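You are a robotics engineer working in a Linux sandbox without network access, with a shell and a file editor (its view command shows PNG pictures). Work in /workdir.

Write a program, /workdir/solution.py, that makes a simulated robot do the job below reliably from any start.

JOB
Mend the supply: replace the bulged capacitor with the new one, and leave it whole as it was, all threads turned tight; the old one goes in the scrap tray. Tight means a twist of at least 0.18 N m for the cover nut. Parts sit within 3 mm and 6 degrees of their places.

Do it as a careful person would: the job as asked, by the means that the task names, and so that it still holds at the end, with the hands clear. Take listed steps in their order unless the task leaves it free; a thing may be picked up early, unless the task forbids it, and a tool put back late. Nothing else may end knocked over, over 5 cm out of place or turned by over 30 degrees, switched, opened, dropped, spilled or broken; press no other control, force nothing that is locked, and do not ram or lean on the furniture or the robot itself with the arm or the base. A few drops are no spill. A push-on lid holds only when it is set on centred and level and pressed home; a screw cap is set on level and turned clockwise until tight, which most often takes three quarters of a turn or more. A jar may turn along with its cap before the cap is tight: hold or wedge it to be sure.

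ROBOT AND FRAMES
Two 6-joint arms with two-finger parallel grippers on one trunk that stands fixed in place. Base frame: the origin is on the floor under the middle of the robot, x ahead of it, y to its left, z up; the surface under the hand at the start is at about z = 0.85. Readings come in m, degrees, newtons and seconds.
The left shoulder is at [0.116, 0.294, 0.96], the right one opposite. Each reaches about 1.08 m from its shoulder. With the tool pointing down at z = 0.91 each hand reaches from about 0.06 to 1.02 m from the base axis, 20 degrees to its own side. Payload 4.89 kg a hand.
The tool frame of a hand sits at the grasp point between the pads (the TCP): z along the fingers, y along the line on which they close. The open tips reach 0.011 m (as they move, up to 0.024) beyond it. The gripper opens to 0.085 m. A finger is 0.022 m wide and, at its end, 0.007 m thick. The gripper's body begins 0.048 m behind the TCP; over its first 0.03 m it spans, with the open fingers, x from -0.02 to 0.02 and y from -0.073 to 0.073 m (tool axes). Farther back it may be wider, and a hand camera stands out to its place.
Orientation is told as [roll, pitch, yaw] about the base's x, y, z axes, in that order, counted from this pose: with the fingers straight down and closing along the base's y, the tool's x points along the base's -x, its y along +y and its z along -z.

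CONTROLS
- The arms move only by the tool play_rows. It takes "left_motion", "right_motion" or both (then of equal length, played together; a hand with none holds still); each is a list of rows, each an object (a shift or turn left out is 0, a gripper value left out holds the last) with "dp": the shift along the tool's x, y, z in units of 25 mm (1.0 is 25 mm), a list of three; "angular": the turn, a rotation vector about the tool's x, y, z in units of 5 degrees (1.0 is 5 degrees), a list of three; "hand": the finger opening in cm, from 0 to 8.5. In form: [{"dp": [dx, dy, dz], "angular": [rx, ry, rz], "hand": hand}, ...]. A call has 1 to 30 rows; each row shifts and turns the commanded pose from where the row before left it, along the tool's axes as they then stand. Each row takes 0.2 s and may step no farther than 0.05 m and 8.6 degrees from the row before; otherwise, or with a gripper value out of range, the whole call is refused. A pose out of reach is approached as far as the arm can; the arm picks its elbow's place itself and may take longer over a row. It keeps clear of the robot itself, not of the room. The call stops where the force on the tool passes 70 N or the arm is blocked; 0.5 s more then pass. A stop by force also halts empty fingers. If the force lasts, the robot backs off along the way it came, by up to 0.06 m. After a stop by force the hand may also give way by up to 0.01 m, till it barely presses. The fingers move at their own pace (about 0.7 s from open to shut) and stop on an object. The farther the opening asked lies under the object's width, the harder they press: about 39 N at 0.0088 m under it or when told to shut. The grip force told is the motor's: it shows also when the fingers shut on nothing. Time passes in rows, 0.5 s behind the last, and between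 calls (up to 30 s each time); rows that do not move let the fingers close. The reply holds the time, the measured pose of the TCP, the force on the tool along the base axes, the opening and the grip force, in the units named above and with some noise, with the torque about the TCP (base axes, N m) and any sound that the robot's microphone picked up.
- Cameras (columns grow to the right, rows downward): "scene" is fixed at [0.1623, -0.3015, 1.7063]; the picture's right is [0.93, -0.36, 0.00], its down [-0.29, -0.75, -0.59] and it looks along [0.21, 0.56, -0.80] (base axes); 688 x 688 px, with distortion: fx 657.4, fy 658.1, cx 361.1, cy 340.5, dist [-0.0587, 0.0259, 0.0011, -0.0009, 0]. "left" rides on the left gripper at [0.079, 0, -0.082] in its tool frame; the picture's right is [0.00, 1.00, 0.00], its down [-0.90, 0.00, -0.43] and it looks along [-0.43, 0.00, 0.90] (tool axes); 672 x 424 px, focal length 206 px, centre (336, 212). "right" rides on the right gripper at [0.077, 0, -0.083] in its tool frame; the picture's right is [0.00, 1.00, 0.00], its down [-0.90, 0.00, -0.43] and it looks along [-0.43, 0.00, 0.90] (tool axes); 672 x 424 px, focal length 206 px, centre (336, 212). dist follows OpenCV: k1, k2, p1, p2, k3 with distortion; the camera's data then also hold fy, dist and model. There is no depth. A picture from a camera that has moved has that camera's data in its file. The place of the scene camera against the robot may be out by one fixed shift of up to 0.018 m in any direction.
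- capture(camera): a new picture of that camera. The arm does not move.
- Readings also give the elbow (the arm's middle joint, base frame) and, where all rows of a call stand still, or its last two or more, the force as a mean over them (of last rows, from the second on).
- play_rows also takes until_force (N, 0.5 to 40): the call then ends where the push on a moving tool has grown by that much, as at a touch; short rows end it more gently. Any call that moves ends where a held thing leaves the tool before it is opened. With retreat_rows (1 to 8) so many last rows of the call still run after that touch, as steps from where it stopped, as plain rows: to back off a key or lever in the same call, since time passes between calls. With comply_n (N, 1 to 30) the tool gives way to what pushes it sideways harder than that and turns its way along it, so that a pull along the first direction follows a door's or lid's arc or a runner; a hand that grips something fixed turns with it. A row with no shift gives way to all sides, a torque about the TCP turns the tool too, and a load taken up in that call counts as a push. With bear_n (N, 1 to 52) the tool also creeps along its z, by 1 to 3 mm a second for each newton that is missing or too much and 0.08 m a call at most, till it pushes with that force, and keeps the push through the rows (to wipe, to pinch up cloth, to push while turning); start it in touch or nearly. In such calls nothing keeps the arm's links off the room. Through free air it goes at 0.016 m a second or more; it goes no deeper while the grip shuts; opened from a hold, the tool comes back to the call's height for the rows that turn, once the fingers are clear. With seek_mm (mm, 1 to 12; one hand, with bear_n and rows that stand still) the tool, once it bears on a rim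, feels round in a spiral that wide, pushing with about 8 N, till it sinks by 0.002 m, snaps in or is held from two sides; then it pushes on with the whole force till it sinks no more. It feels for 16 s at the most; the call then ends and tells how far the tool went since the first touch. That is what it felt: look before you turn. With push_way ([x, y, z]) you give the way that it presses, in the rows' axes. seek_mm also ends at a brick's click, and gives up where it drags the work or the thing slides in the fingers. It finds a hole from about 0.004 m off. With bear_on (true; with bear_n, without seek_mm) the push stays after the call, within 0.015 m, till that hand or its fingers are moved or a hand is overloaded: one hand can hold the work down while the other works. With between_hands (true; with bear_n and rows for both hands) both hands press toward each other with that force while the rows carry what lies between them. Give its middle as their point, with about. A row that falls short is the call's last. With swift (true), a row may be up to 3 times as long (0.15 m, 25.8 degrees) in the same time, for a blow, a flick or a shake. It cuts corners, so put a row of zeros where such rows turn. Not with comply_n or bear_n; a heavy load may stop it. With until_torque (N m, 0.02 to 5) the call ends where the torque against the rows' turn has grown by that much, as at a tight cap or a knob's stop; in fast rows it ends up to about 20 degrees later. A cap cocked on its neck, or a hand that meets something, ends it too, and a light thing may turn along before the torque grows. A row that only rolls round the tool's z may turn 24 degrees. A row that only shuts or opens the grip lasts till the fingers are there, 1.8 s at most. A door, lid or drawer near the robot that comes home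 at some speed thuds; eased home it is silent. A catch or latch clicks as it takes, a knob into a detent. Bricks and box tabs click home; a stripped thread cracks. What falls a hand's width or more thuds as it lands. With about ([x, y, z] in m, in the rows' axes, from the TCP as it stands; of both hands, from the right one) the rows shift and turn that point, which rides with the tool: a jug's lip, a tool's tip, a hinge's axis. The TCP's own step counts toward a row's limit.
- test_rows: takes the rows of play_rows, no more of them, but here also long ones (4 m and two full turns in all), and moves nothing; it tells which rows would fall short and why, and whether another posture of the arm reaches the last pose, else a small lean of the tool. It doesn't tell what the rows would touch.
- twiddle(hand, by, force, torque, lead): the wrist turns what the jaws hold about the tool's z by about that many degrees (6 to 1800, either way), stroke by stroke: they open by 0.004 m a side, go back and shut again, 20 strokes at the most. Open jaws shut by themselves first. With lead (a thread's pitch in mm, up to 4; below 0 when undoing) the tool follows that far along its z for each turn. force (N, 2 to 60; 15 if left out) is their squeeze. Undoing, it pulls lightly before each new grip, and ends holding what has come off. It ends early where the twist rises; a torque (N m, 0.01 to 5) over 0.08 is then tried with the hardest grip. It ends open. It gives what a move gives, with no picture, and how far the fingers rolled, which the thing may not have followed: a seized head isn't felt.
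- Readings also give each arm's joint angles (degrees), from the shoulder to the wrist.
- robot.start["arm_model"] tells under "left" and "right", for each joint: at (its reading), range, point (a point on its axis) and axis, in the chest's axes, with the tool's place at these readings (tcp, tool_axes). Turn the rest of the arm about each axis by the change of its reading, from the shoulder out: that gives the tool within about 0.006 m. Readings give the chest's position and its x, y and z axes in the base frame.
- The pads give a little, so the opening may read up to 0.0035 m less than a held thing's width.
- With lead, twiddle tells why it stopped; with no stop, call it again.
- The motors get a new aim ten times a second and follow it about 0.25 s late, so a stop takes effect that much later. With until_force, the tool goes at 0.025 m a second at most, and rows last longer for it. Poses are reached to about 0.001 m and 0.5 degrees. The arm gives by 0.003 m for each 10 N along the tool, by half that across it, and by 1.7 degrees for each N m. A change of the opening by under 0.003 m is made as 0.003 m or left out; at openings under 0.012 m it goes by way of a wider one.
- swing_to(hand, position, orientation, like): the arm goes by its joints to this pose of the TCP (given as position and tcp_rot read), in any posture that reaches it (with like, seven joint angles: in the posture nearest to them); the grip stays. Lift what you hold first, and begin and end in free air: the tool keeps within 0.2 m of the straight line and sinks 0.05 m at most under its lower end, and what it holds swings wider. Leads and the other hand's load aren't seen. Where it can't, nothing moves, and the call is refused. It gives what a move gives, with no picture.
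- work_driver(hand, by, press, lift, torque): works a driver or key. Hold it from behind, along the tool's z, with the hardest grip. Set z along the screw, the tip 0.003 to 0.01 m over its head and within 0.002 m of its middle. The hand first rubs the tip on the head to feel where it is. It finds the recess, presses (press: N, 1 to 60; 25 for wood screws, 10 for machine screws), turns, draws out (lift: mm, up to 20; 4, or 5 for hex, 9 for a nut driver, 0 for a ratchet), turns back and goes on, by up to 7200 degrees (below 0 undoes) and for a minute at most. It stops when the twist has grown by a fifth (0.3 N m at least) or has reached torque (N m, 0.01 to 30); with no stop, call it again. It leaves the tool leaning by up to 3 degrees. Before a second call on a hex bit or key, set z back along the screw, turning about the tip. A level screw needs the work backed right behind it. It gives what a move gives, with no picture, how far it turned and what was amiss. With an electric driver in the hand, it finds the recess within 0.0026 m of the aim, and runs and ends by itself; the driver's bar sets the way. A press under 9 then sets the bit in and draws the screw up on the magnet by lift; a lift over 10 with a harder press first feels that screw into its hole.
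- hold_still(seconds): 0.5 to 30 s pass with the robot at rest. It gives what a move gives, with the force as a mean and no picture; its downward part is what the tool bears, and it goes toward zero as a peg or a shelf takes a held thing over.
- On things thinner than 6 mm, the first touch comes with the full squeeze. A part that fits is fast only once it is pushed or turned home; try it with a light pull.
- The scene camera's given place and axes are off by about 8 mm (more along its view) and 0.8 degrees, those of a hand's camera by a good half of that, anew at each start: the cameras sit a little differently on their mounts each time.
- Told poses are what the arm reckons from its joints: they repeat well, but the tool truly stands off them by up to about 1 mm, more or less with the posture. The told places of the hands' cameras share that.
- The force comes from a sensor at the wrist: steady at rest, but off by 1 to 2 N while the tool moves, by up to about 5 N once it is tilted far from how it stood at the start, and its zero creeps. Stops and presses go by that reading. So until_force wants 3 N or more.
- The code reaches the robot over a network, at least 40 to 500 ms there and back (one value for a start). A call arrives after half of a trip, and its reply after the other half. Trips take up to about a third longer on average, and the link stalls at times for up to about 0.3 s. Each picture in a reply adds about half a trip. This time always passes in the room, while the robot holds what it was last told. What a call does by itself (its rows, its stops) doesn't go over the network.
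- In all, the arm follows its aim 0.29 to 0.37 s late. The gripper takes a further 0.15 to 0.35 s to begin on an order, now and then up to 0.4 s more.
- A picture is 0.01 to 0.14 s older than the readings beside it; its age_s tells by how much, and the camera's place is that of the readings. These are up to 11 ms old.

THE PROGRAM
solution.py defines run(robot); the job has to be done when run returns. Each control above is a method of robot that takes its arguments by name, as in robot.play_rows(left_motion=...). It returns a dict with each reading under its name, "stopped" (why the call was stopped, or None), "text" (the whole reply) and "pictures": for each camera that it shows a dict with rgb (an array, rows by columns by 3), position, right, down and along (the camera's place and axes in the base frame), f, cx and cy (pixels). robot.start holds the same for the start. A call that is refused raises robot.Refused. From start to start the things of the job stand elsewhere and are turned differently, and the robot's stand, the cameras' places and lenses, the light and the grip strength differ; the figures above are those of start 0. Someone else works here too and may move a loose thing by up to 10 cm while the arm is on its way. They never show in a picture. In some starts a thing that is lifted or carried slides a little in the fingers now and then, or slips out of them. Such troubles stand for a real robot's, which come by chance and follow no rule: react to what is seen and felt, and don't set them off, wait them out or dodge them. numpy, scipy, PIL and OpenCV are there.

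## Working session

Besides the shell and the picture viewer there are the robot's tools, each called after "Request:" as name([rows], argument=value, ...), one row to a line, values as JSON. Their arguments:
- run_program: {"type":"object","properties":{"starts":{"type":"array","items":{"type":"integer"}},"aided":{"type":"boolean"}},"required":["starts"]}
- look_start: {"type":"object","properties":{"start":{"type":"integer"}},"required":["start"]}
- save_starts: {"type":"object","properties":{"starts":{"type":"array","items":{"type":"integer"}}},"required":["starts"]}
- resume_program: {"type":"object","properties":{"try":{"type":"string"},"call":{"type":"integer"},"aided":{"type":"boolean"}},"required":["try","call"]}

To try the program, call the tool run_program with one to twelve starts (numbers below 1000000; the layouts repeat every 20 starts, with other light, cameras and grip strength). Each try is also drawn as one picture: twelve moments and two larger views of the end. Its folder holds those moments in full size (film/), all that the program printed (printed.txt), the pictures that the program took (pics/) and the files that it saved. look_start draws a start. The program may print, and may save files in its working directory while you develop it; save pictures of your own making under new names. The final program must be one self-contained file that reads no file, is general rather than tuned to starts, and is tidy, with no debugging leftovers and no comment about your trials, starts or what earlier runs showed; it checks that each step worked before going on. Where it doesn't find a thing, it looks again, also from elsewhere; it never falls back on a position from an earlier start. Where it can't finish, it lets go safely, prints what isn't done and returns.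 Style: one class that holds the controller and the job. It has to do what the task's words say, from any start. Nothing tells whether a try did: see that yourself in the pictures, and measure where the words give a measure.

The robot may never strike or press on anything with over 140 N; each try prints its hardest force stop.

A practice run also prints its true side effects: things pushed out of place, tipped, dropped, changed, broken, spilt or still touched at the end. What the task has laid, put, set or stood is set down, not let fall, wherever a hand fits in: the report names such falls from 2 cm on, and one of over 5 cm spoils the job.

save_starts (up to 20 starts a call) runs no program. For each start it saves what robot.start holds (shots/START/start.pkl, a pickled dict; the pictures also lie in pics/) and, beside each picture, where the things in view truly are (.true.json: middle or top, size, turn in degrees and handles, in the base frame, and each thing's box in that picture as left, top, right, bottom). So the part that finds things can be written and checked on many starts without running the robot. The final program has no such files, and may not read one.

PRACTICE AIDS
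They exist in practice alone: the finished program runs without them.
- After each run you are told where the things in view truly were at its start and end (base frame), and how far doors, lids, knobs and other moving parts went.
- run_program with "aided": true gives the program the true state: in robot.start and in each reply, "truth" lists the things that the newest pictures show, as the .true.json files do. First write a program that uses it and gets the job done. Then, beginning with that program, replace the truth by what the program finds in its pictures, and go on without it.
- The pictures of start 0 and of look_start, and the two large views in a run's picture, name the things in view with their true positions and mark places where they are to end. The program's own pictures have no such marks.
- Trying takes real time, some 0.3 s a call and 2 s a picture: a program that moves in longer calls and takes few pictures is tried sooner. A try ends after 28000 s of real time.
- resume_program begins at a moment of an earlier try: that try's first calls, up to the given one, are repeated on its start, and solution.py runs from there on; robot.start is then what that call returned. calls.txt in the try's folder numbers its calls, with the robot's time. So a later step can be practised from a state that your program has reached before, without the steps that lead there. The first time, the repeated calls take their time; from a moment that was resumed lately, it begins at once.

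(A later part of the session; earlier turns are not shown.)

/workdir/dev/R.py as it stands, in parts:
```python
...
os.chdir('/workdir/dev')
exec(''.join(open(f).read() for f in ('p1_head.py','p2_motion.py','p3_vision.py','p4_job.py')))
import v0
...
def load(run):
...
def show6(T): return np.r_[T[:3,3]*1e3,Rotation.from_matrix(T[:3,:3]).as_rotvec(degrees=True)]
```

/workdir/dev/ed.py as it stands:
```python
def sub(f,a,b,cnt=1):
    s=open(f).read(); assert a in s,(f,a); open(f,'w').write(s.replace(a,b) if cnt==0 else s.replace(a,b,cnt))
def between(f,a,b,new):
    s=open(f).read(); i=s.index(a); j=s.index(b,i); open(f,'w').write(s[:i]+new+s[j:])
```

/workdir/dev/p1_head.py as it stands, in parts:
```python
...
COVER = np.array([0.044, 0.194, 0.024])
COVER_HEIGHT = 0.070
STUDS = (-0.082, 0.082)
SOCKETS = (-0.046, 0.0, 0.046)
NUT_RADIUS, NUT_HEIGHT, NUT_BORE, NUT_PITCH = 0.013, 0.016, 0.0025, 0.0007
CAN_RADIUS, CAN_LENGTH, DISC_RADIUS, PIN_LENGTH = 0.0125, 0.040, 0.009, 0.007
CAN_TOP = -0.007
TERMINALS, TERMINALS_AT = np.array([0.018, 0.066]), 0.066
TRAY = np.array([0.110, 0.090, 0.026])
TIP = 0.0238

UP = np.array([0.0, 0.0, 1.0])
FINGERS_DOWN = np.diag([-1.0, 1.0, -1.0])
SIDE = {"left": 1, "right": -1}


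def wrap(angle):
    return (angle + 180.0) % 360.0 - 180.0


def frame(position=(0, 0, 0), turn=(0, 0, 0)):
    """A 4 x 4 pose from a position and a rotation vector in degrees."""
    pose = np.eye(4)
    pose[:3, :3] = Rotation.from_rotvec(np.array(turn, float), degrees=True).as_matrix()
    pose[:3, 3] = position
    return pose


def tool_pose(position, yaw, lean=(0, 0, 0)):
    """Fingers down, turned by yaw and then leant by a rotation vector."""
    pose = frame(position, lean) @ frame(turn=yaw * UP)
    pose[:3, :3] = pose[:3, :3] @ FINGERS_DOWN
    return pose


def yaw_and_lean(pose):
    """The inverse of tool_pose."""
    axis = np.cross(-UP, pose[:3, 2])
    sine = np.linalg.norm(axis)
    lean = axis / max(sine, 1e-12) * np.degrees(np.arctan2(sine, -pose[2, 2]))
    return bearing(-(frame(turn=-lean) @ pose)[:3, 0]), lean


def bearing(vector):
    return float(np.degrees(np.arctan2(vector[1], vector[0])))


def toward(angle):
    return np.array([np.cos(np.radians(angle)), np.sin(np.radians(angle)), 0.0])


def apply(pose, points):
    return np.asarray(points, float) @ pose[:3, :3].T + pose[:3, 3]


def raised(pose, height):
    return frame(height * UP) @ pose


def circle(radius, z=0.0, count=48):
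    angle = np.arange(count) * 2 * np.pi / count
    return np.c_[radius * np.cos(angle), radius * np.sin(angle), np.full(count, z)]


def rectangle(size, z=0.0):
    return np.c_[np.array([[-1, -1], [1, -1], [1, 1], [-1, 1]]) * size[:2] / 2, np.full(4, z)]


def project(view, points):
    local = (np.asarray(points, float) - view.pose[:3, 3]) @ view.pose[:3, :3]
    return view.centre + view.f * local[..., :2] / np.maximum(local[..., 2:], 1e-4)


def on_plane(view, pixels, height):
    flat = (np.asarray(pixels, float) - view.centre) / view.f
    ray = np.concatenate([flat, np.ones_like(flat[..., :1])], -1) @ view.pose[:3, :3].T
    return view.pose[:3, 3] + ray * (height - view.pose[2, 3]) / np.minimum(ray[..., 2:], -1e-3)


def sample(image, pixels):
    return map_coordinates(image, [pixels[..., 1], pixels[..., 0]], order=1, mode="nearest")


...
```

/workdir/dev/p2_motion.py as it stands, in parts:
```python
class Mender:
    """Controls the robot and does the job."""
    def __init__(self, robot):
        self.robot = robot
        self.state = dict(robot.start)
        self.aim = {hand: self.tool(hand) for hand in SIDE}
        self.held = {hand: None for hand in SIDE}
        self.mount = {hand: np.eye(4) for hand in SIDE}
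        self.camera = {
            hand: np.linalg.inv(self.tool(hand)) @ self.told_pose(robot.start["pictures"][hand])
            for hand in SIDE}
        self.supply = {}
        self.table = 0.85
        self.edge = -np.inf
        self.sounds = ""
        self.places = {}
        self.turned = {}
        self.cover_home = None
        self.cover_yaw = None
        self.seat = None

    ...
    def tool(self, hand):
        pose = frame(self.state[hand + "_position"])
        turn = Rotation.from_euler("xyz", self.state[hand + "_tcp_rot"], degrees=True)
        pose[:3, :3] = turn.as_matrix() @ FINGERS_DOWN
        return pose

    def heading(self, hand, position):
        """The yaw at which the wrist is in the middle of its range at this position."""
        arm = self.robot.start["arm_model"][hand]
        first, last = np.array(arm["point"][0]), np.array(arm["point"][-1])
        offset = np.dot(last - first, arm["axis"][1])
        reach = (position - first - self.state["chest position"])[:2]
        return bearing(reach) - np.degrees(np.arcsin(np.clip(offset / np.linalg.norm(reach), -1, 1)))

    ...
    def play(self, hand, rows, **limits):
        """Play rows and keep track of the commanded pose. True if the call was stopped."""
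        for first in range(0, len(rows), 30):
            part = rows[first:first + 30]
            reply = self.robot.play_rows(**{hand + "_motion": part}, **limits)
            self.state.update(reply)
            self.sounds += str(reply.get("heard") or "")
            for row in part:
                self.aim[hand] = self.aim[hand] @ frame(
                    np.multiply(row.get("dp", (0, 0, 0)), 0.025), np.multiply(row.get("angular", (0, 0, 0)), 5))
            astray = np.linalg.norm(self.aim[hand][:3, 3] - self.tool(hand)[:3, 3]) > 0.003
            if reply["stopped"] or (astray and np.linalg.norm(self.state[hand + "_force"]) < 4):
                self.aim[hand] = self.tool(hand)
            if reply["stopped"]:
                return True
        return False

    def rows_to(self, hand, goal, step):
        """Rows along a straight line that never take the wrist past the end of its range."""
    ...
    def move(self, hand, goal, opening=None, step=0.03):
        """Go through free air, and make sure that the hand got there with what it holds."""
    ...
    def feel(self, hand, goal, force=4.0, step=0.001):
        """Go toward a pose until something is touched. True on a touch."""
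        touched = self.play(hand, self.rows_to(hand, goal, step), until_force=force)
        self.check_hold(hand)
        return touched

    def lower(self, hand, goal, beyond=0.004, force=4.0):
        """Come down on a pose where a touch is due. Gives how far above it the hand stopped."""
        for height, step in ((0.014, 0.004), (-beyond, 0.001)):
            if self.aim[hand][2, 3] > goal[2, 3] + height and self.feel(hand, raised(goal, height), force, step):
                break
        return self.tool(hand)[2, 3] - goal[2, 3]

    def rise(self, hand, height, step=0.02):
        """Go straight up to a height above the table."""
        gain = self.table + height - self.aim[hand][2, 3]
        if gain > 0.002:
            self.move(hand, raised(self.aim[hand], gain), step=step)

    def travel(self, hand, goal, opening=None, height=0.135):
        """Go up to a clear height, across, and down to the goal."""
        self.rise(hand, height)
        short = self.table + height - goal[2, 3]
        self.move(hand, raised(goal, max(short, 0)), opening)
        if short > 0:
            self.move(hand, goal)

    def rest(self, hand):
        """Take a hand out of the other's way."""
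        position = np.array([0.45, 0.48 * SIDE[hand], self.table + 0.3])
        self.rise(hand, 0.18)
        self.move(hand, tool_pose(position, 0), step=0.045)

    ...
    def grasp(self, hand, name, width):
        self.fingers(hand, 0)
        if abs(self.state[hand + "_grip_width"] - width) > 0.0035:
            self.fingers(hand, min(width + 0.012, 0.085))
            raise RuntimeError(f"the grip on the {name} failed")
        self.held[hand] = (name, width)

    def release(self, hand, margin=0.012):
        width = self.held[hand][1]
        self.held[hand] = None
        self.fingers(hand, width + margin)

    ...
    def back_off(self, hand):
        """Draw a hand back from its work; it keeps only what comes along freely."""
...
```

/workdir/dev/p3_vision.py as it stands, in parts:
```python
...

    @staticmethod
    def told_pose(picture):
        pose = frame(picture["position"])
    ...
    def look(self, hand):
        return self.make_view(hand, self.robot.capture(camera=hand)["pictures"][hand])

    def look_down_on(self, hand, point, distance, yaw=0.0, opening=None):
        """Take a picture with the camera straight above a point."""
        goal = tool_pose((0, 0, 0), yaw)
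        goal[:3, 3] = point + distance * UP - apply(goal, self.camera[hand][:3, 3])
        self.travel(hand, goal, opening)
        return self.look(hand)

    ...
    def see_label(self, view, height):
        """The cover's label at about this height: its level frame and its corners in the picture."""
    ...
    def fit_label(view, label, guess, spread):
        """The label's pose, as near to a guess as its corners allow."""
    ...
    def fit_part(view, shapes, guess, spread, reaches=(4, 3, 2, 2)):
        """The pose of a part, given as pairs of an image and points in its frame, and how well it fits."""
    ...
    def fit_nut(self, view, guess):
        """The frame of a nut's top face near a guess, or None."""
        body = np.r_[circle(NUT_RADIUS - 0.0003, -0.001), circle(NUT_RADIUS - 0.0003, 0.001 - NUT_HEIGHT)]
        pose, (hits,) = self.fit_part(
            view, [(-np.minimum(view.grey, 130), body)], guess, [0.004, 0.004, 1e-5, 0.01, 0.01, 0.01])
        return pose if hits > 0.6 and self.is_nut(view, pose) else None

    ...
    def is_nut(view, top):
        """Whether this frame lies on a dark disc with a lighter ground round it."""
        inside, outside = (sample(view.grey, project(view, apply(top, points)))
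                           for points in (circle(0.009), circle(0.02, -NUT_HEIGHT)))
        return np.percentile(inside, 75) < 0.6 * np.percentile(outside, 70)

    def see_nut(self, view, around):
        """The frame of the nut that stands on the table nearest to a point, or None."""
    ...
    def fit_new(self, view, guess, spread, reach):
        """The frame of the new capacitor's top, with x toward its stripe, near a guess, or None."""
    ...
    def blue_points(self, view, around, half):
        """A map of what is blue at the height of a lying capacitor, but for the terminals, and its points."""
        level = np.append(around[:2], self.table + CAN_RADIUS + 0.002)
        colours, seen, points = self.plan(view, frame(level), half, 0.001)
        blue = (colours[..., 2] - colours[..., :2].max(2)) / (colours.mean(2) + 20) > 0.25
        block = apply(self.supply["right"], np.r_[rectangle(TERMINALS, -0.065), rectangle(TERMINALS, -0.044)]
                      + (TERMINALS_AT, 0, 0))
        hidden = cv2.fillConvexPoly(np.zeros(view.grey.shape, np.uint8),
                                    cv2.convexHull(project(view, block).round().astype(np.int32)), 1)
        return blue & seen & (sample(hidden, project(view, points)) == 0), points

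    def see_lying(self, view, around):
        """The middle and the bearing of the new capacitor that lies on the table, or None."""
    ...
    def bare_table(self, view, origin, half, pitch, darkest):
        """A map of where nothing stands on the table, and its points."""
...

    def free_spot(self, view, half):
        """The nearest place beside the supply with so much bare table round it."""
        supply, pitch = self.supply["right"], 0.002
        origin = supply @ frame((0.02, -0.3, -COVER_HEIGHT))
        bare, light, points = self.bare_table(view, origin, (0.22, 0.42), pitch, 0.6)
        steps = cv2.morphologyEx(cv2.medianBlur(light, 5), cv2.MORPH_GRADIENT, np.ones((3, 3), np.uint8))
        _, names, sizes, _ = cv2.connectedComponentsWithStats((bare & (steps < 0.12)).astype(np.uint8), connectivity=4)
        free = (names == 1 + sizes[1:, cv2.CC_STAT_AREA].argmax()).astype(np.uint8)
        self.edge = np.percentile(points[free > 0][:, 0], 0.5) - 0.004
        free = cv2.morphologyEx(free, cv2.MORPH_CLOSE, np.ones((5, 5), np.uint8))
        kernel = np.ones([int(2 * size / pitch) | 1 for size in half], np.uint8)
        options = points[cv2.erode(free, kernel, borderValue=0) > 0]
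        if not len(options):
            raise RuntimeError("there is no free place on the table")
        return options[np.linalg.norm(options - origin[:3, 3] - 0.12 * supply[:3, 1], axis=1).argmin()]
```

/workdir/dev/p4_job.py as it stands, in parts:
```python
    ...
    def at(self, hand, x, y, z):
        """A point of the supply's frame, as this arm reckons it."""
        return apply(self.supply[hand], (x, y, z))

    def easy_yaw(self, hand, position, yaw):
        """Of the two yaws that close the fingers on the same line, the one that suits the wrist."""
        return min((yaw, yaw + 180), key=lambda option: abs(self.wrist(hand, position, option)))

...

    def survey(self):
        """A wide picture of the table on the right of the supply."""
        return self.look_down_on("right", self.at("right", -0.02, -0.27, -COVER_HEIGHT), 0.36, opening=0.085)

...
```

```bash
cd /workdir/dev && cat > e2.py <<'E'
from ed import *
sub('p1_head.py','TERMINALS, TERMINALS_AT = np.array([0.018, 0.066]), 0.066','TERMINALS, TERMINALS_AT = np.array([0.019, 0.062, 0.018]), np.array([0.0685, -0.006, -0.044])')
sub('p1_head.py','STUDS = (-0.082, 0.082)','STUDS = {"right nut": -0.082, "left nut": 0.082}')
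between('p3_vision.py','        block = apply(','        hidden = ','''        block = apply(self.supply["right"],
                      TERMINALS_AT + np.r_[rectangle(TERMINALS), rectangle(TERMINALS, -TERMINALS[2])])
''')
sub('p3_vision.py','''    @staticmethod
    def plan(''','''    def search(self, hand, near, see):
        """Look near a point and then all over the table, until see finds something."""
        lookouts = [(self.at(hand, x, y, -COVER_HEIGHT), 0.36) for x, y in LOOKOUTS]
        lookouts.sort(key=lambda lookout: np.linalg.norm(lookout[0] - near))
        for point, distance in [(near, 0.28)] + lookouts:
            found = see(self.look_down_on(hand, point, distance, opening=None if self.held[hand] else 0.085))
            if found is not None:
                return found
        return None

    @staticmethod
    def plan(''')
sub('p1_head.py','TIP = 0.0238\n','TIP = 0.0238\nLOOKOUTS = [(-0.02, -0.25), (0.13, -0.05), (-0.02, 0.0), (-0.02, 0.25), (0.15, 0.2), (0.15, -0.4)]\n')
sub('p2_motion.py','        self.sounds = ""\n','')
sub('p2_motion.py','            self.sounds += str(reply.get("heard") or "")\n','')
sub('p2_motion.py','        self.turned = {}\n','        self.turns = dict.fromkeys(STUDS, 0.0)\n')
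sub('p2_motion.py','        self.cover_yaw = None\n','        self.cover_way = None\n        self.pushes = 0\n')
s=open('p4_job.py').read()
head=s[:s.index('    def survey(self):')]
open('p4_job.py','w').write(head+'''    def choose_place(self, name, half):
        """Find a free place on the table to the right of the supply."""
        view = self.look_down_on("right", self.at("right", -0.02, -0.27, -COVER_HEIGHT), 0.36,
                                 opening=None if self.held["right"] else 0.085)
        self.places[name] = self.free_spot(view, half)

    def set_down(self, hand, goal, margin=0.012):
        """Carry what a hand holds to a pose, and let go once it rests there."""
        self.travel(hand, raised(goal, 0.035), height=0.12)
        if self.lower(hand, goal, beyond=0.008) > 0.0125:
            raise RuntimeError(f"something is in the way of the {self.held[hand][0]}")
        self.release(hand, margin)
        self.rise(hand, 0.135)

    # The nuts

    def nut_grip(self, bottom, wrist):
        """The pose that takes a nut standing on this point."""
        return tool_pose(bottom + (TIP + 0.002) * UP, self.heading("right", bottom) + wrist)

    def nut_bottom(self, name):
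        """Where the underside of a nut is while it is on its thread."""
        return self.at("right", 0, STUDS[name], np.clip(self.turns[name] * NUT_PITCH, 0, NUT_START))

    def twist(self, name, angle, rate=24.0, **limits):
        """Turn a nut clockwise by an angle. True if that was stopped."""
        hand, count = "right", max(int(np.ceil(abs(angle) / rate)), 1)
        before = self.state[hand + "_joint angles"][-1]
        stopped = self.play(hand, [{"angular": [0, 0, angle / count / 5]}] * count, **limits)
        self.turns[name] -= np.sign(angle) * abs(self.state[hand + "_joint angles"][-1] - before) / 360
        return stopped

    def regrip(self, name, wrist):
        """Open round a nut, wind the wrist back and take the nut again."""
        hand, bottom = "right", self.nut_bottom(name)
        self.held[hand] = None
        now = self.wrist(hand, bottom, yaw_and_lean(self.aim[hand])[0])
        count = max(int(np.ceil(abs(now - wrist) / 24)), 1)
        self.play(hand, [{"hand": 3.6}] + self.rows_to(hand, self.nut_grip(bottom, now), 0.003)
                  + [{"angular": [0, 0, (now - wrist) / count / 5]}] * count)
        self.grasp(hand, name, 2 * NUT_RADIUS)

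    def grip_on_stud(self, name, wrist):
        """Take hold of the nut on a stud. False if there is none."""
        hand, bottom = "right", self.nut_bottom(name)
        grip = self.nut_grip(bottom, wrist)
        self.travel(hand, raised(grip, 0.035), opening=0.04)
        if not self.is_nut(self.look(hand), frame(bottom + NUT_HEIGHT * UP)):
            return False
        if self.feel(hand, grip, step=0.003):
            raise RuntimeError(f"something is in the way of the {name}")
        self.grasp(hand, name, 2 * NUT_RADIUS)
        return True

    def unscrew(self, name):
        hand = "right"
        for _ in range(16):
            self.twist(name, -2 * STROKE)
            if self.turns[name] > 5.5 and not self.feel(hand, raised(self.aim[hand], 0.009), step=0.0015):
                return
            self.regrip(name, -STROKE)
        raise RuntimeError(f"the {name} does not come off")

    def take_off_nut(self, name):
        hand = "right"
        if self.held[hand] or name not in self.places:
            self.choose_place(name, (0.05, 0.045))
        if not self.held[hand]:
            if not self.grip_on_stud(name, -STROKE):
                return
            self.unscrew(name)
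        self.set_down(hand, self.nut_grip(self.places[name], 60))

    def fetch_nut(self, name):
        """Take a nut up from the table."""
        hand, near = "right", self.places[name]
        top = self.search(hand, near, lambda view: self.see_nut(view, near))
        if top is None:
            raise RuntimeError(f"the {name} is not to be seen")
        self.places[name] = bottom = top[:3, 3] - NUT_HEIGHT * UP
        view = self.look_down_on(hand, bottom, 0.16)
        top = self.fit_nut(view, top)
        if top is None:
            raise RuntimeError(f"the {name} is no longer where it was")
        bottom = top[:3, 3] - NUT_HEIGHT * UP
        yaw = max((0, 30, -30, 60, -60, 90), key=lambda option: min(
            *self.gaps(view, frame(bottom + 0.008 * UP, option * UP), NUT_RADIUS), 0.02))
        grip = tool_pose(bottom + (TIP + 0.002) * UP, yaw)
        self.move(hand, raised(grip, 0.035), opening=0.04)
        if self.feel(hand, grip, step=0.003):
            raise RuntimeError(f"something is in the way of the {name}")
        self.grasp(hand, name, 2 * NUT_RADIUS)
        self.look(hand)

    def is_pinned(self, hand):
        """Whether what a hand holds is kept from going sideways, as on a stud."""
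        start = raised(self.aim[hand], 0.001)
        self.move(hand, start)
        pinned = all(self.feel(hand, start @ frame((0, side, 0)), step=0.0007) for side in (0.0045, -0.0045))
        self.move(hand, start)
        return pinned

    def set_on_stud(self, name):
        hand = "right"
        goal = self.nut_grip(self.at(hand, 0, STUDS[name], NUT_START), STROKE)
        self.travel(hand, raised(goal, 0.02), height=0.12)
        self.look(hand)
        for shift in spiral(0.003):
            option = goal @ frame(shift)
            self.move(hand, raised(option, self.aim[hand][2, 3] - goal[2, 3]))
            high = self.lower(hand, option)
            self.note("nut high", high, shift)
            if high < 0.002 or self.is_pinned(hand):
                self.lower(hand, option)
                self.move(hand, raised(self.aim[hand], -0.0008))
                self.turns[name] = NUT_START / NUT_PITCH
                return
            self.move(hand, raised(self.aim[hand], 0.003))
        raise RuntimeError(f"the {name} does not go onto its stud")

    def tighten(self, name):
        hand = "right"
        for _ in range(14):
            stopped = self.twist(name, 2 * STROKE, until_torque=0.1)
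            while stopped:
                torque = abs(self.state[hand + "_moment"][2])
                self.note("torque", torque, self.turns[name])
                if torque >= TIGHT:
                    return
                left = self.wrist(hand, self.nut_bottom(name), yaw_and_lean(self.aim[hand])[0]) + 165
                stopped = left > 6 and self.twist(
                    name, min(left, 60), rate=3, until_torque=max(TIGHT + 0.03 - torque, 0.04))
            self.regrip(name, STROKE)
        raise RuntimeError(f"the {name} does not get tight")

    def put_on_nut(self, name):
        hand = "right"
        if self.held[hand] or not self.grip_on_stud(name, STROKE):
            if not self.held[hand]:
                self.fetch_nut(name)
            self.set_on_stud(name)
        self.tighten(name)
        self.release(hand)
        self.rise(hand, 0.135)

    # The cover

    def cover_in_view(self, view, guess):
        label = self.see_label(view, guess[2, 3])
        if label is None:
            raise RuntimeError("the cover is not where it should be")
        return self.fit_label(view, label, guess, [0.003, 0.003, 0.003, 3, 0.3, 2])

    def grip_cover(self, pose):
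        """Take the cover by its middle, the same way round each time. Gives its pose as seen from there."""
        hand = "right"
        if self.cover_way is None:
            along = bearing(pose[:3, 1])
            self.cover_way = self.easy_yaw(hand, pose[:3, 3], along) - along
        grip = tool_pose(pose[:3, 3] + 0.001 * UP, bearing(pose[:3, 1]) + self.cover_way)
        self.travel(hand, raised(grip, 0.035), opening=0.068)
        if self.feel(hand, grip, step=0.003):
            raise RuntimeError("something is in the way of the cover")
        seen = self.cover_in_view(self.look(hand), pose)
        if np.linalg.norm(apply(seen, (0, 0.04, 0)) - apply(pose, (0, 0.04, 0))) > 0.007:
            raise RuntimeError("the cover is no longer where it was")
        self.grasp(hand, "cover", COVER[0])
        return seen

    def take_off_cover(self):
        hand = "right"
        if self.held[hand] or self.cover_home is None:
            self.choose_place("cover", (0.07, 0.125))
        if self.cover_home is None:
            self.cover_home = self.grip_cover(self.supply[hand])
            self.move(hand, raised(self.aim[hand], 0.02), step=0.005)
        if self.held[hand]:
            yaw = bearing(self.supply[hand][:3, 1]) + self.cover_way
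            self.set_down(hand, tool_pose(self.places["cover"] + (COVER[2] + 0.001) * UP, yaw), 0.02)

    def put_on_cover(self):
        hand = "right"
        if not self.held[hand]:
            label = self.search(hand, self.places["cover"], lambda view: self.see_label(view, self.table + COVER[2]))
            if label is None:
                raise RuntimeError("the cover is not to be seen")
            self.places["cover"] = label.pose[:3, 3] - COVER[2] * UP
            self.grip_cover(label.pose)
        in_hand = frame(0.001 * UP, (180, 0, 0)) @ frame(turn=(90 - self.cover_way) * UP)
        self.travel(hand, raised(self.cover_home @ np.linalg.inv(in_hand), 0.025), height=0.12)
        for shift in spiral(0.0017):
            view = self.look(hand)
            in_hand = np.linalg.inv(view.tool) @ self.cover_in_view(view, view.tool @ in_hand)
            goal = self.cover_home @ frame(shift) @ np.linalg.inv(in_hand)
            self.move(hand, raised(goal, 0.02))
            high = self.lower(hand, goal)
            self.note("cover high", high, shift, show6(in_hand @ frame(turn=(180, 0, 0))))
            if high < 0.0025:
                break
            self.move(hand, raised(goal, 0.025))
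        else:
            raise RuntimeError("the cover does not go onto its studs")
        self.release(hand, 0.02)
        self.rise(hand, 0.135)

    # The capacitors

    def find_socket(self):
        """Tell the bulged capacitor from the sound ones by its stained top."""
        hand = "left"
        self.rest("right")
        view = self.look_down_on(hand, self.at(hand, 0, 0, CAN_TOP), 0.16)
        top = np.r_[circle(0.003, count=12), circle(0.006, count=24), circle(0.009, count=36)]
        brown = [np.mean(sample(view.yellow / (view.grey + 20), project(view, self.at(hand, 0, y, CAN_TOP) + top)))
                 for y in SOCKETS]
        self.note("brown", brown)
        self.seat = self.supply[hand] @ frame((0, SOCKETS[int(np.argmax(brown))], CAN_TOP))

    def find_tray(self):
        hand = "left"
        tray = self.search(hand, self.places.get("tray", self.at(hand, 0, 0.22, -COVER_HEIGHT)), self.see_tray)
        if tray is None:
            raise RuntimeError("the scrap tray is not to be seen")
        self.places["tray"] = tray[:3, 3] - (0.02, 0, 0)
        return tray

    def scrap_old(self):
        hand = "left"
        if not self.held[hand]:
            self.find_tray()
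            middle = self.seat[:3, 3]
            grip = tool_pose(middle - 0.001 * UP, self.easy_yaw(hand, middle, bearing(self.supply[hand][:3, 1])))
            self.travel(hand, raised(grip, 0.04), opening=0.042)
            if self.feel(hand, grip, step=0.003):
                raise RuntimeError("something is in the way of the old capacitor")
            self.grasp(hand, "old capacitor", 2 * CAN_RADIUS)
            self.move(hand, raised(grip, 0.03), step=0.002)
        tray = self.find_tray()
        middle = tray[:3, 3] + (CAN_LENGTH + PIN_LENGTH - 0.001) * UP
        self.set_down(hand, tool_pose(middle, self.easy_yaw(hand, middle, bearing(tray[:3, 0]))))
        self.look_down_on(hand, self.places["tray"], 0.23)

    def read_polarity(self):
        """Turn the seat's frame toward the white bar beside the empty socket."""
        hand = "left"
        view = self.look_down_on(hand, self.seat[:3, 3] - CAN_LENGTH * UP, 0.16)
        bar = np.array([(0.0115, y, -CAN_LENGTH) for y in np.linspace(-0.009, 0.009, 10)])
        self.seat = max((self.seat @ frame(turn=turn * UP) for turn in (0, 90, 180, 270)),
                        key=lambda seat: np.median(sample(view.grey, project(view, apply(seat, bar)))))
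        self.rest(hand)

    @staticmethod
    def end_blue(view, middle, along):
        """How blue the end face of a lying capacitor is: the one with the pins is blue, the top is not."""
        end = frame(middle, along * UP) @ frame((CAN_LENGTH / 2, 0, 0), (0, 90, 0))
        face = apply(end, np.r_[circle(0.004, count=12), circle(0.0075, count=24)])
        return np.median(sample(view.blue / (view.grey + 20), project(view, face)))

    def locate_new(self):
        """The lying capacitor's frame, with x toward its pins, and a picture of it from above."""
        hand, name = "right", "new capacitor"
        near = self.places.get(name, self.at(hand, 0, -0.15, -COVER_HEIGHT))
        found = self.search(hand, near, lambda view: self.see_lying(view, near))
        if found is None:
            raise RuntimeError("the new capacitor is not to be seen")
        middle, along = found
        self.places[name] = middle
        yaw = self.easy_yaw(hand, middle, along + 90)
        view = self.look_down_on(hand, middle, 0.2, yaw)
        found = self.see_lying(view, middle)
        if found is None or np.linalg.norm(found[0] - middle) > 0.02:
            raise RuntimeError("the new capacitor is no longer where it was")
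        middle, along = found
        ends = [(self.look_down_on(hand, middle + 0.12 * toward(way), 0.2, yaw), way) for way in (along, along + 180)]
        side, along = max(ends, key=lambda end: self.end_blue(end[0], middle, end[1]))
        self.note("blue", [self.end_blue(end[0], middle, end[1]) for end in ends])
        pose = frame(middle, along * UP)
        blue, points = self.blue_points(side, middle, 0.04)
        local = apply(np.linalg.inv(pose), points[blue])
        across = local[(np.abs(local[:, 0] - CAN_LENGTH / 2) < 0.008) & (np.abs(local[:, 1]) < 0.02), 1]
        if len(across) < 50:
            raise RuntimeError("the new capacitor is no longer where it was")
        self.note("across", across.min(), across.max())
        return pose @ frame((0, (across.min() + across.max()) / 2, 0)), view

    def pick_new(self):
        """Take the lying capacitor by its pin end."""
        hand = "right"
        for _ in range(3):
            can, view = self.locate_new()
            origin = can @ frame((CAN_LENGTH / 2 - CAN_GRIP, 0, 0))
            gaps = self.gaps(view, origin, CAN_RADIUS)
            away = can[:3, 1] * np.sign(gaps[0] - gaps[1])
            self.note("gaps", gaps, can[:3, 3], bearing(can[:3, 0]))
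            if min(gaps) >= 0.009 or max(gaps) < 0.022 or (can[:3, 3] + 0.02 * away)[0] < self.edge + 0.015:
                break
            self.roll_aside(can[:3, 3], away)
        room = np.clip((gaps - 0.008) / 2, 0.0015, 0.01)
        position = apply(origin, (0, (room[0] - room[1]) / 2, TIP + 0.003 - CAN_RADIUS))
        wrist = np.clip(self.wrist(hand, position, bearing(-can[:3, 0])), -172, 172)
        grip = tool_pose(position, self.heading(hand, position) + wrist)
        self.move(hand, raised(grip, 0.08), opening=2 * CAN_RADIUS + room.sum())
        self.move(hand, raised(grip, 0.04))
        blue = self.end_blue(self.look(hand), can[:3, 3], bearing(can[:3, 0]))
        self.note("hover blue", blue)
        if blue < 0.1:
            raise RuntimeError("the new capacitor is no longer where it was")
        if self.feel(hand, grip, step=0.002):
            self.note("blocked", self.tool(hand)[2, 3] - grip[2, 3])
            if self.tool(hand)[2, 3] > grip[2, 3] + 0.005:
                raise RuntimeError("something is in the way of the new capacitor")
            self.move(hand, raised(self.aim[hand], 0.001))
        self.grasp(hand, "new capacitor", 2 * CAN_RADIUS)

    def roll_aside(self, middle, away):
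        """Roll the lying capacitor under the shut fingertips, to make room for a finger."""
        hand = "right"
        start = tool_pose(middle - 0.006 * away + (CAN_RADIUS + TIP) * UP, self.easy_yaw(hand, middle, bearing(away)))
        self.travel(hand, raised(start, 0.03), opening=0)
        if abs(self.lower(hand, start)) < 0.003:
            pressed = raised(self.tool(hand), -0.001)
            self.move(hand, pressed)
            self.move(hand, frame(0.026 * away) @ pressed, step=0.002)
        self.move(hand, raised(self.aim[hand], 0.01), step=0.002)

    def meeting_place(self):
        return self.at("right", 0.0, -0.24, 0.08 - COVER_HEIGHT)

    def hand_over(self):
        """Pass the capacitor to the left hand, which takes it by its top."""
        place = self.meeting_place()
        self.rise("right", 0.12)
        self.move("right", tool_pose(place + 0.04 * UP, 90))
        self.move("right", tool_pose(place, 90, (45, 0, 0)))
        can = self.tool("right") @ frame((CAN_GRIP - CAN_LENGTH, 0, TIP + 0.003 - CAN_RADIUS), (0, -90, 0))
        grip = tool_pose(apply(can, TOP_GRIP * UP), 0, (-45, 0, 0))
        self.move("left", grip @ frame(-0.15 * UP), opening=0.05)
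        self.move("left", grip @ frame(-0.045 * UP))
        seen = self.fit_new(self.look("left"), can, [0.002, 0.002, 0.002, 2, 2, 0.01], 0.012)
        if seen is None:
            raise RuntimeError("the new capacitor is not seen in the right hand")
        self.note("in right", show6(np.linalg.inv(can) @ seen))
        stripe = np.linalg.inv(grip) @ seen
        wrist = self.wrist("left", self.seat[:3, 3], yaw_and_lean(self.seat @ np.linalg.inv(stripe))[0])
        grip = tool_pose(apply(seen, TOP_GRIP * UP), np.clip(wrist, -160, 160) - wrist, (-45, 0, 0))
        if self.feel("left", grip, step=0.004):
            raise RuntimeError("the left hand cannot reach round the new capacitor")
        self.look("left")
        self.grasp("left", "new capacitor", 2 * CAN_RADIUS)
        self.release("right", 0.02)
        self.move("right", self.aim["right"] @ frame(-0.07 * UP))
        self.rest("right")

    def held_new(self):
        """The frame of the capacitor's top in the left tool's frame."""
        view = self.look("left")
        guess = view.tool @ frame(TOP_GRIP * UP, (180, 0, 0))
        can = self.fit_new(view, guess, [0.002, 0.0005, 0.002, 0.3, 5 if self.pushes else 1, 0.01], 0.008)
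        if can is None:
            raise RuntimeError("the new capacitor is not seen in the left hand")
        self.note("held", show6(np.linalg.inv(guess) @ can))
        return np.linalg.inv(view.tool) @ can

    def has_slid(self, in_hand):
        view = self.look("left")
        guess = view.tool @ in_hand
        can, (hits,) = self.fit_part(view, [(view.red, circle(DISC_RADIUS))], guess,
                                     [0.002, 0.002, 1e-5, 0.01, 0.01, 0.01], (3, 2, 2))
        self.note("slid", hits, (can - guess)[:3, 3] * 1000)
        return hits < 0.5 or np.linalg.norm((can - guess)[:3, 3]) > 0.0007

    def push_home(self, goal):
        """Push the capacitor into its socket ever harder. True if it then holds against a light pull."""
        hand = "left"
        self.lower(hand, raised(goal, PIN_LENGTH), beyond=0.009)
        for force in (10, 20, 30, 40):
            self.feel(hand, raised(self.aim[hand], -0.025), force)
            if self.tool(hand)[2, 3] < goal[2, 3] + 0.002:
                break
        deep = self.tool(hand)[2, 3] - goal[2, 3]
        if not self.feel(hand, raised(self.aim[hand], 0.005), 3, step=0.0005):
            return False
        self.feel(hand, raised(self.aim[hand], -0.025), max(force, 30))
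        self.note("deep", deep, self.tool(hand)[2, 3] - goal[2, 3])
        return self.tool(hand)[2, 3] < goal[2, 3] + 0.003

    def fit_in_new(self):
        hand = "left"
        if self.held[hand]:
            self.travel(hand, tool_pose(self.meeting_place() + 0.05 * UP, 0, (-45, 0, 0)), height=0.15)
        else:
            self.rest(hand)
            if not self.held["right"]:
                self.pick_new()
            self.hand_over()
        in_hand = self.held_new()
        shifts = spiral(0.0015)
        goal = self.seat @ np.linalg.inv(in_hand) @ frame(shifts[self.pushes % len(shifts)])
        self.travel(hand, raised(goal, 0.02), height=0.15)
        if self.has_slid(in_hand):
            raise RuntimeError("the new capacitor has slid in the fingers")
        self.pushes += 1
        if not self.push_home(goal):
            raise RuntimeError("the new capacitor has not gone into its socket")
        self.look(hand)
        self.release(hand, 0.008)
        self.rise(hand, 0.135)
        self.look_down_on(hand, self.seat[:3, 3], 0.16)
        self.rest(hand)

    # The whole job

    def note(self, *things):
        pass

    def attempt(self, step, *arguments):
        """Do a step, and begin it anew when something goes wrong. True once it is done."""
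        for _ in range(6):
            try:
                step(*arguments)
                return True
            except (RuntimeError, self.robot.Refused) as trouble:
                print(f"Trouble: {trouble}")
                self.note("TROUBLE", trouble)
            for hand in SIDE:
                try:
                    self.back_off(hand)
                except (RuntimeError, self.robot.Refused) as trouble:
                    print(f"Trouble: {trouble}")
        return False

    def run(self):
        steps = [("find the supply", self.find_supply),
                 ("take off the right nut", self.take_off_nut, "right nut"),
                 ("take off the left nut", self.take_off_nut, "left nut"),
                 ("take off the cover", self.take_off_cover),
                 ("find the bulged capacitor", self.find_socket),
                 ("scrap the old capacitor", self.scrap_old),
                 ("read the socket's polarity", self.read_polarity),
                 ("fit the new capacitor", self.fit_in_new),
                 ("put on the cover", self.put_on_cover),
                 ("tighten the left nut", self.put_on_nut, "left nut"),
                 ("tighten the right nut", self.put_on_nut, "right nut")]
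        for index, (name, *step) in enumerate(steps):
            self.note("STEP", name)
            if not self.attempt(*step):
                print("Not done: " + ", ".join(later[0] for later in steps[index:]))
                return
        self.look_down_on("right", self.at("right", 0, 0, 0), 0.2)
        self.rest("right")
        print("Done.")


def run(robot):
    Mender(robot).run()
''')
sub('p1_head.py','CAN_TOP = -0.007\n','CAN_TOP = -0.007\n')
sub('p1_head.py','TIP = 0.0238\n','TIP = 0.0238\nNUT_START = 0.0045\nCAN_GRIP, TOP_GRIP = 0.008, 0.0068\nSTROKE = 144\nTIGHT = 0.25\n')
sub('p1_head.py','def rectangle(','''def spiral(step):
    """Level shifts to try in turn, beginning with none."""
    return step * np.array([(0, 0, 0), (1, 0, 0), (-1, 0, 0), (0, 1, 0), (0, -1, 0), (2, 0, 0), (-2, 0, 0)], float)


def rectangle(''')
sub('p3_vision.py','    def free_spot','''    def gaps(self, view, origin, radius):
        """The room for a finger on each side of a round thing, along and against the y of its frame."""
        bare, _, points = self.bare_table(view, origin, (0.013, 0.045), 0.001, 0.42)
        beyond = on_plane(view, project(view, points), self.table)[..., 0] < self.edge + 0.004
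        taken = (np.flatnonzero((~bare & ~beyond).sum(0) >= 2) - 45) / 1000
        return np.array([min(np.abs(taken[taken * sign >= radius + 0.0025]), default=0.045) - radius
                         for sign in (1, -1)])

    def free_spot''')
E
python3 e2.py && ./build.sh dbg && cat > t6.py <<'E'
from R import *
m,P=load('018_start12')
for n in (116,251,256):
    p=[p for p in P if p.n==n][0]; v=view(m,p); l=m.see_label(v,v.tool[2,3]); way=wrap(yaw_and_lean(v.tool)[0]-bearing(l.pose[:3,1]))
    print(way, show6(np.linalg.inv(frame(0.001 * UP, (180, 0, 0)) @ frame(turn=(90 - way) * UP))@np.linalg.inv(v.tool)@l.pose))
for p in P[-2:]:
    v=view(m,p); n=m.see_nut(v,np.array([.455,-.208,.85])); print(None if n is None else n[:3,3]*1e3)
for p in P:
    if 'take_off_nut' in p.where or p.n==261 or p.n==116:
        v=view(m,p); print(p.n,[m.is_nut(v,frame(m.at('right',0,y,.016))) for y in (-.082,.082)])
m,P=load('018_start1'); p=[p for p in P if p.n==201][0]; print(m.see_lying(view(m,p),np.array([.35,-.1,.85])))
E
python3 t6.py
```

```text
1092 ../solution.py
-0.07213811028657346 [ 0.01 -1.44  0.99  0.21 -0.03  0.  ]
179.91070707717597 [0.14 1.75 1.   0.11 0.04 0.  ]
179.9102441098538 [ 0.5   1.76  1.    0.19  0.43 -0.  ]
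[ 452.93 -208.32  866.  ]
[ 453.1 -208.2  866. ]
37 [np.True_, np.False_]
67 [np.False_, np.False_]
72 [np.True_, np.False_]
76 [np.True_, np.True_]
106 [np.False_, np.False_]
111 [np.False_, np.False_]
116 [np.False_, np.True_]
261 [np.False_, np.False_]
(array([ 0.35, -0.13,  0.86]), 41.63353729248047)
```

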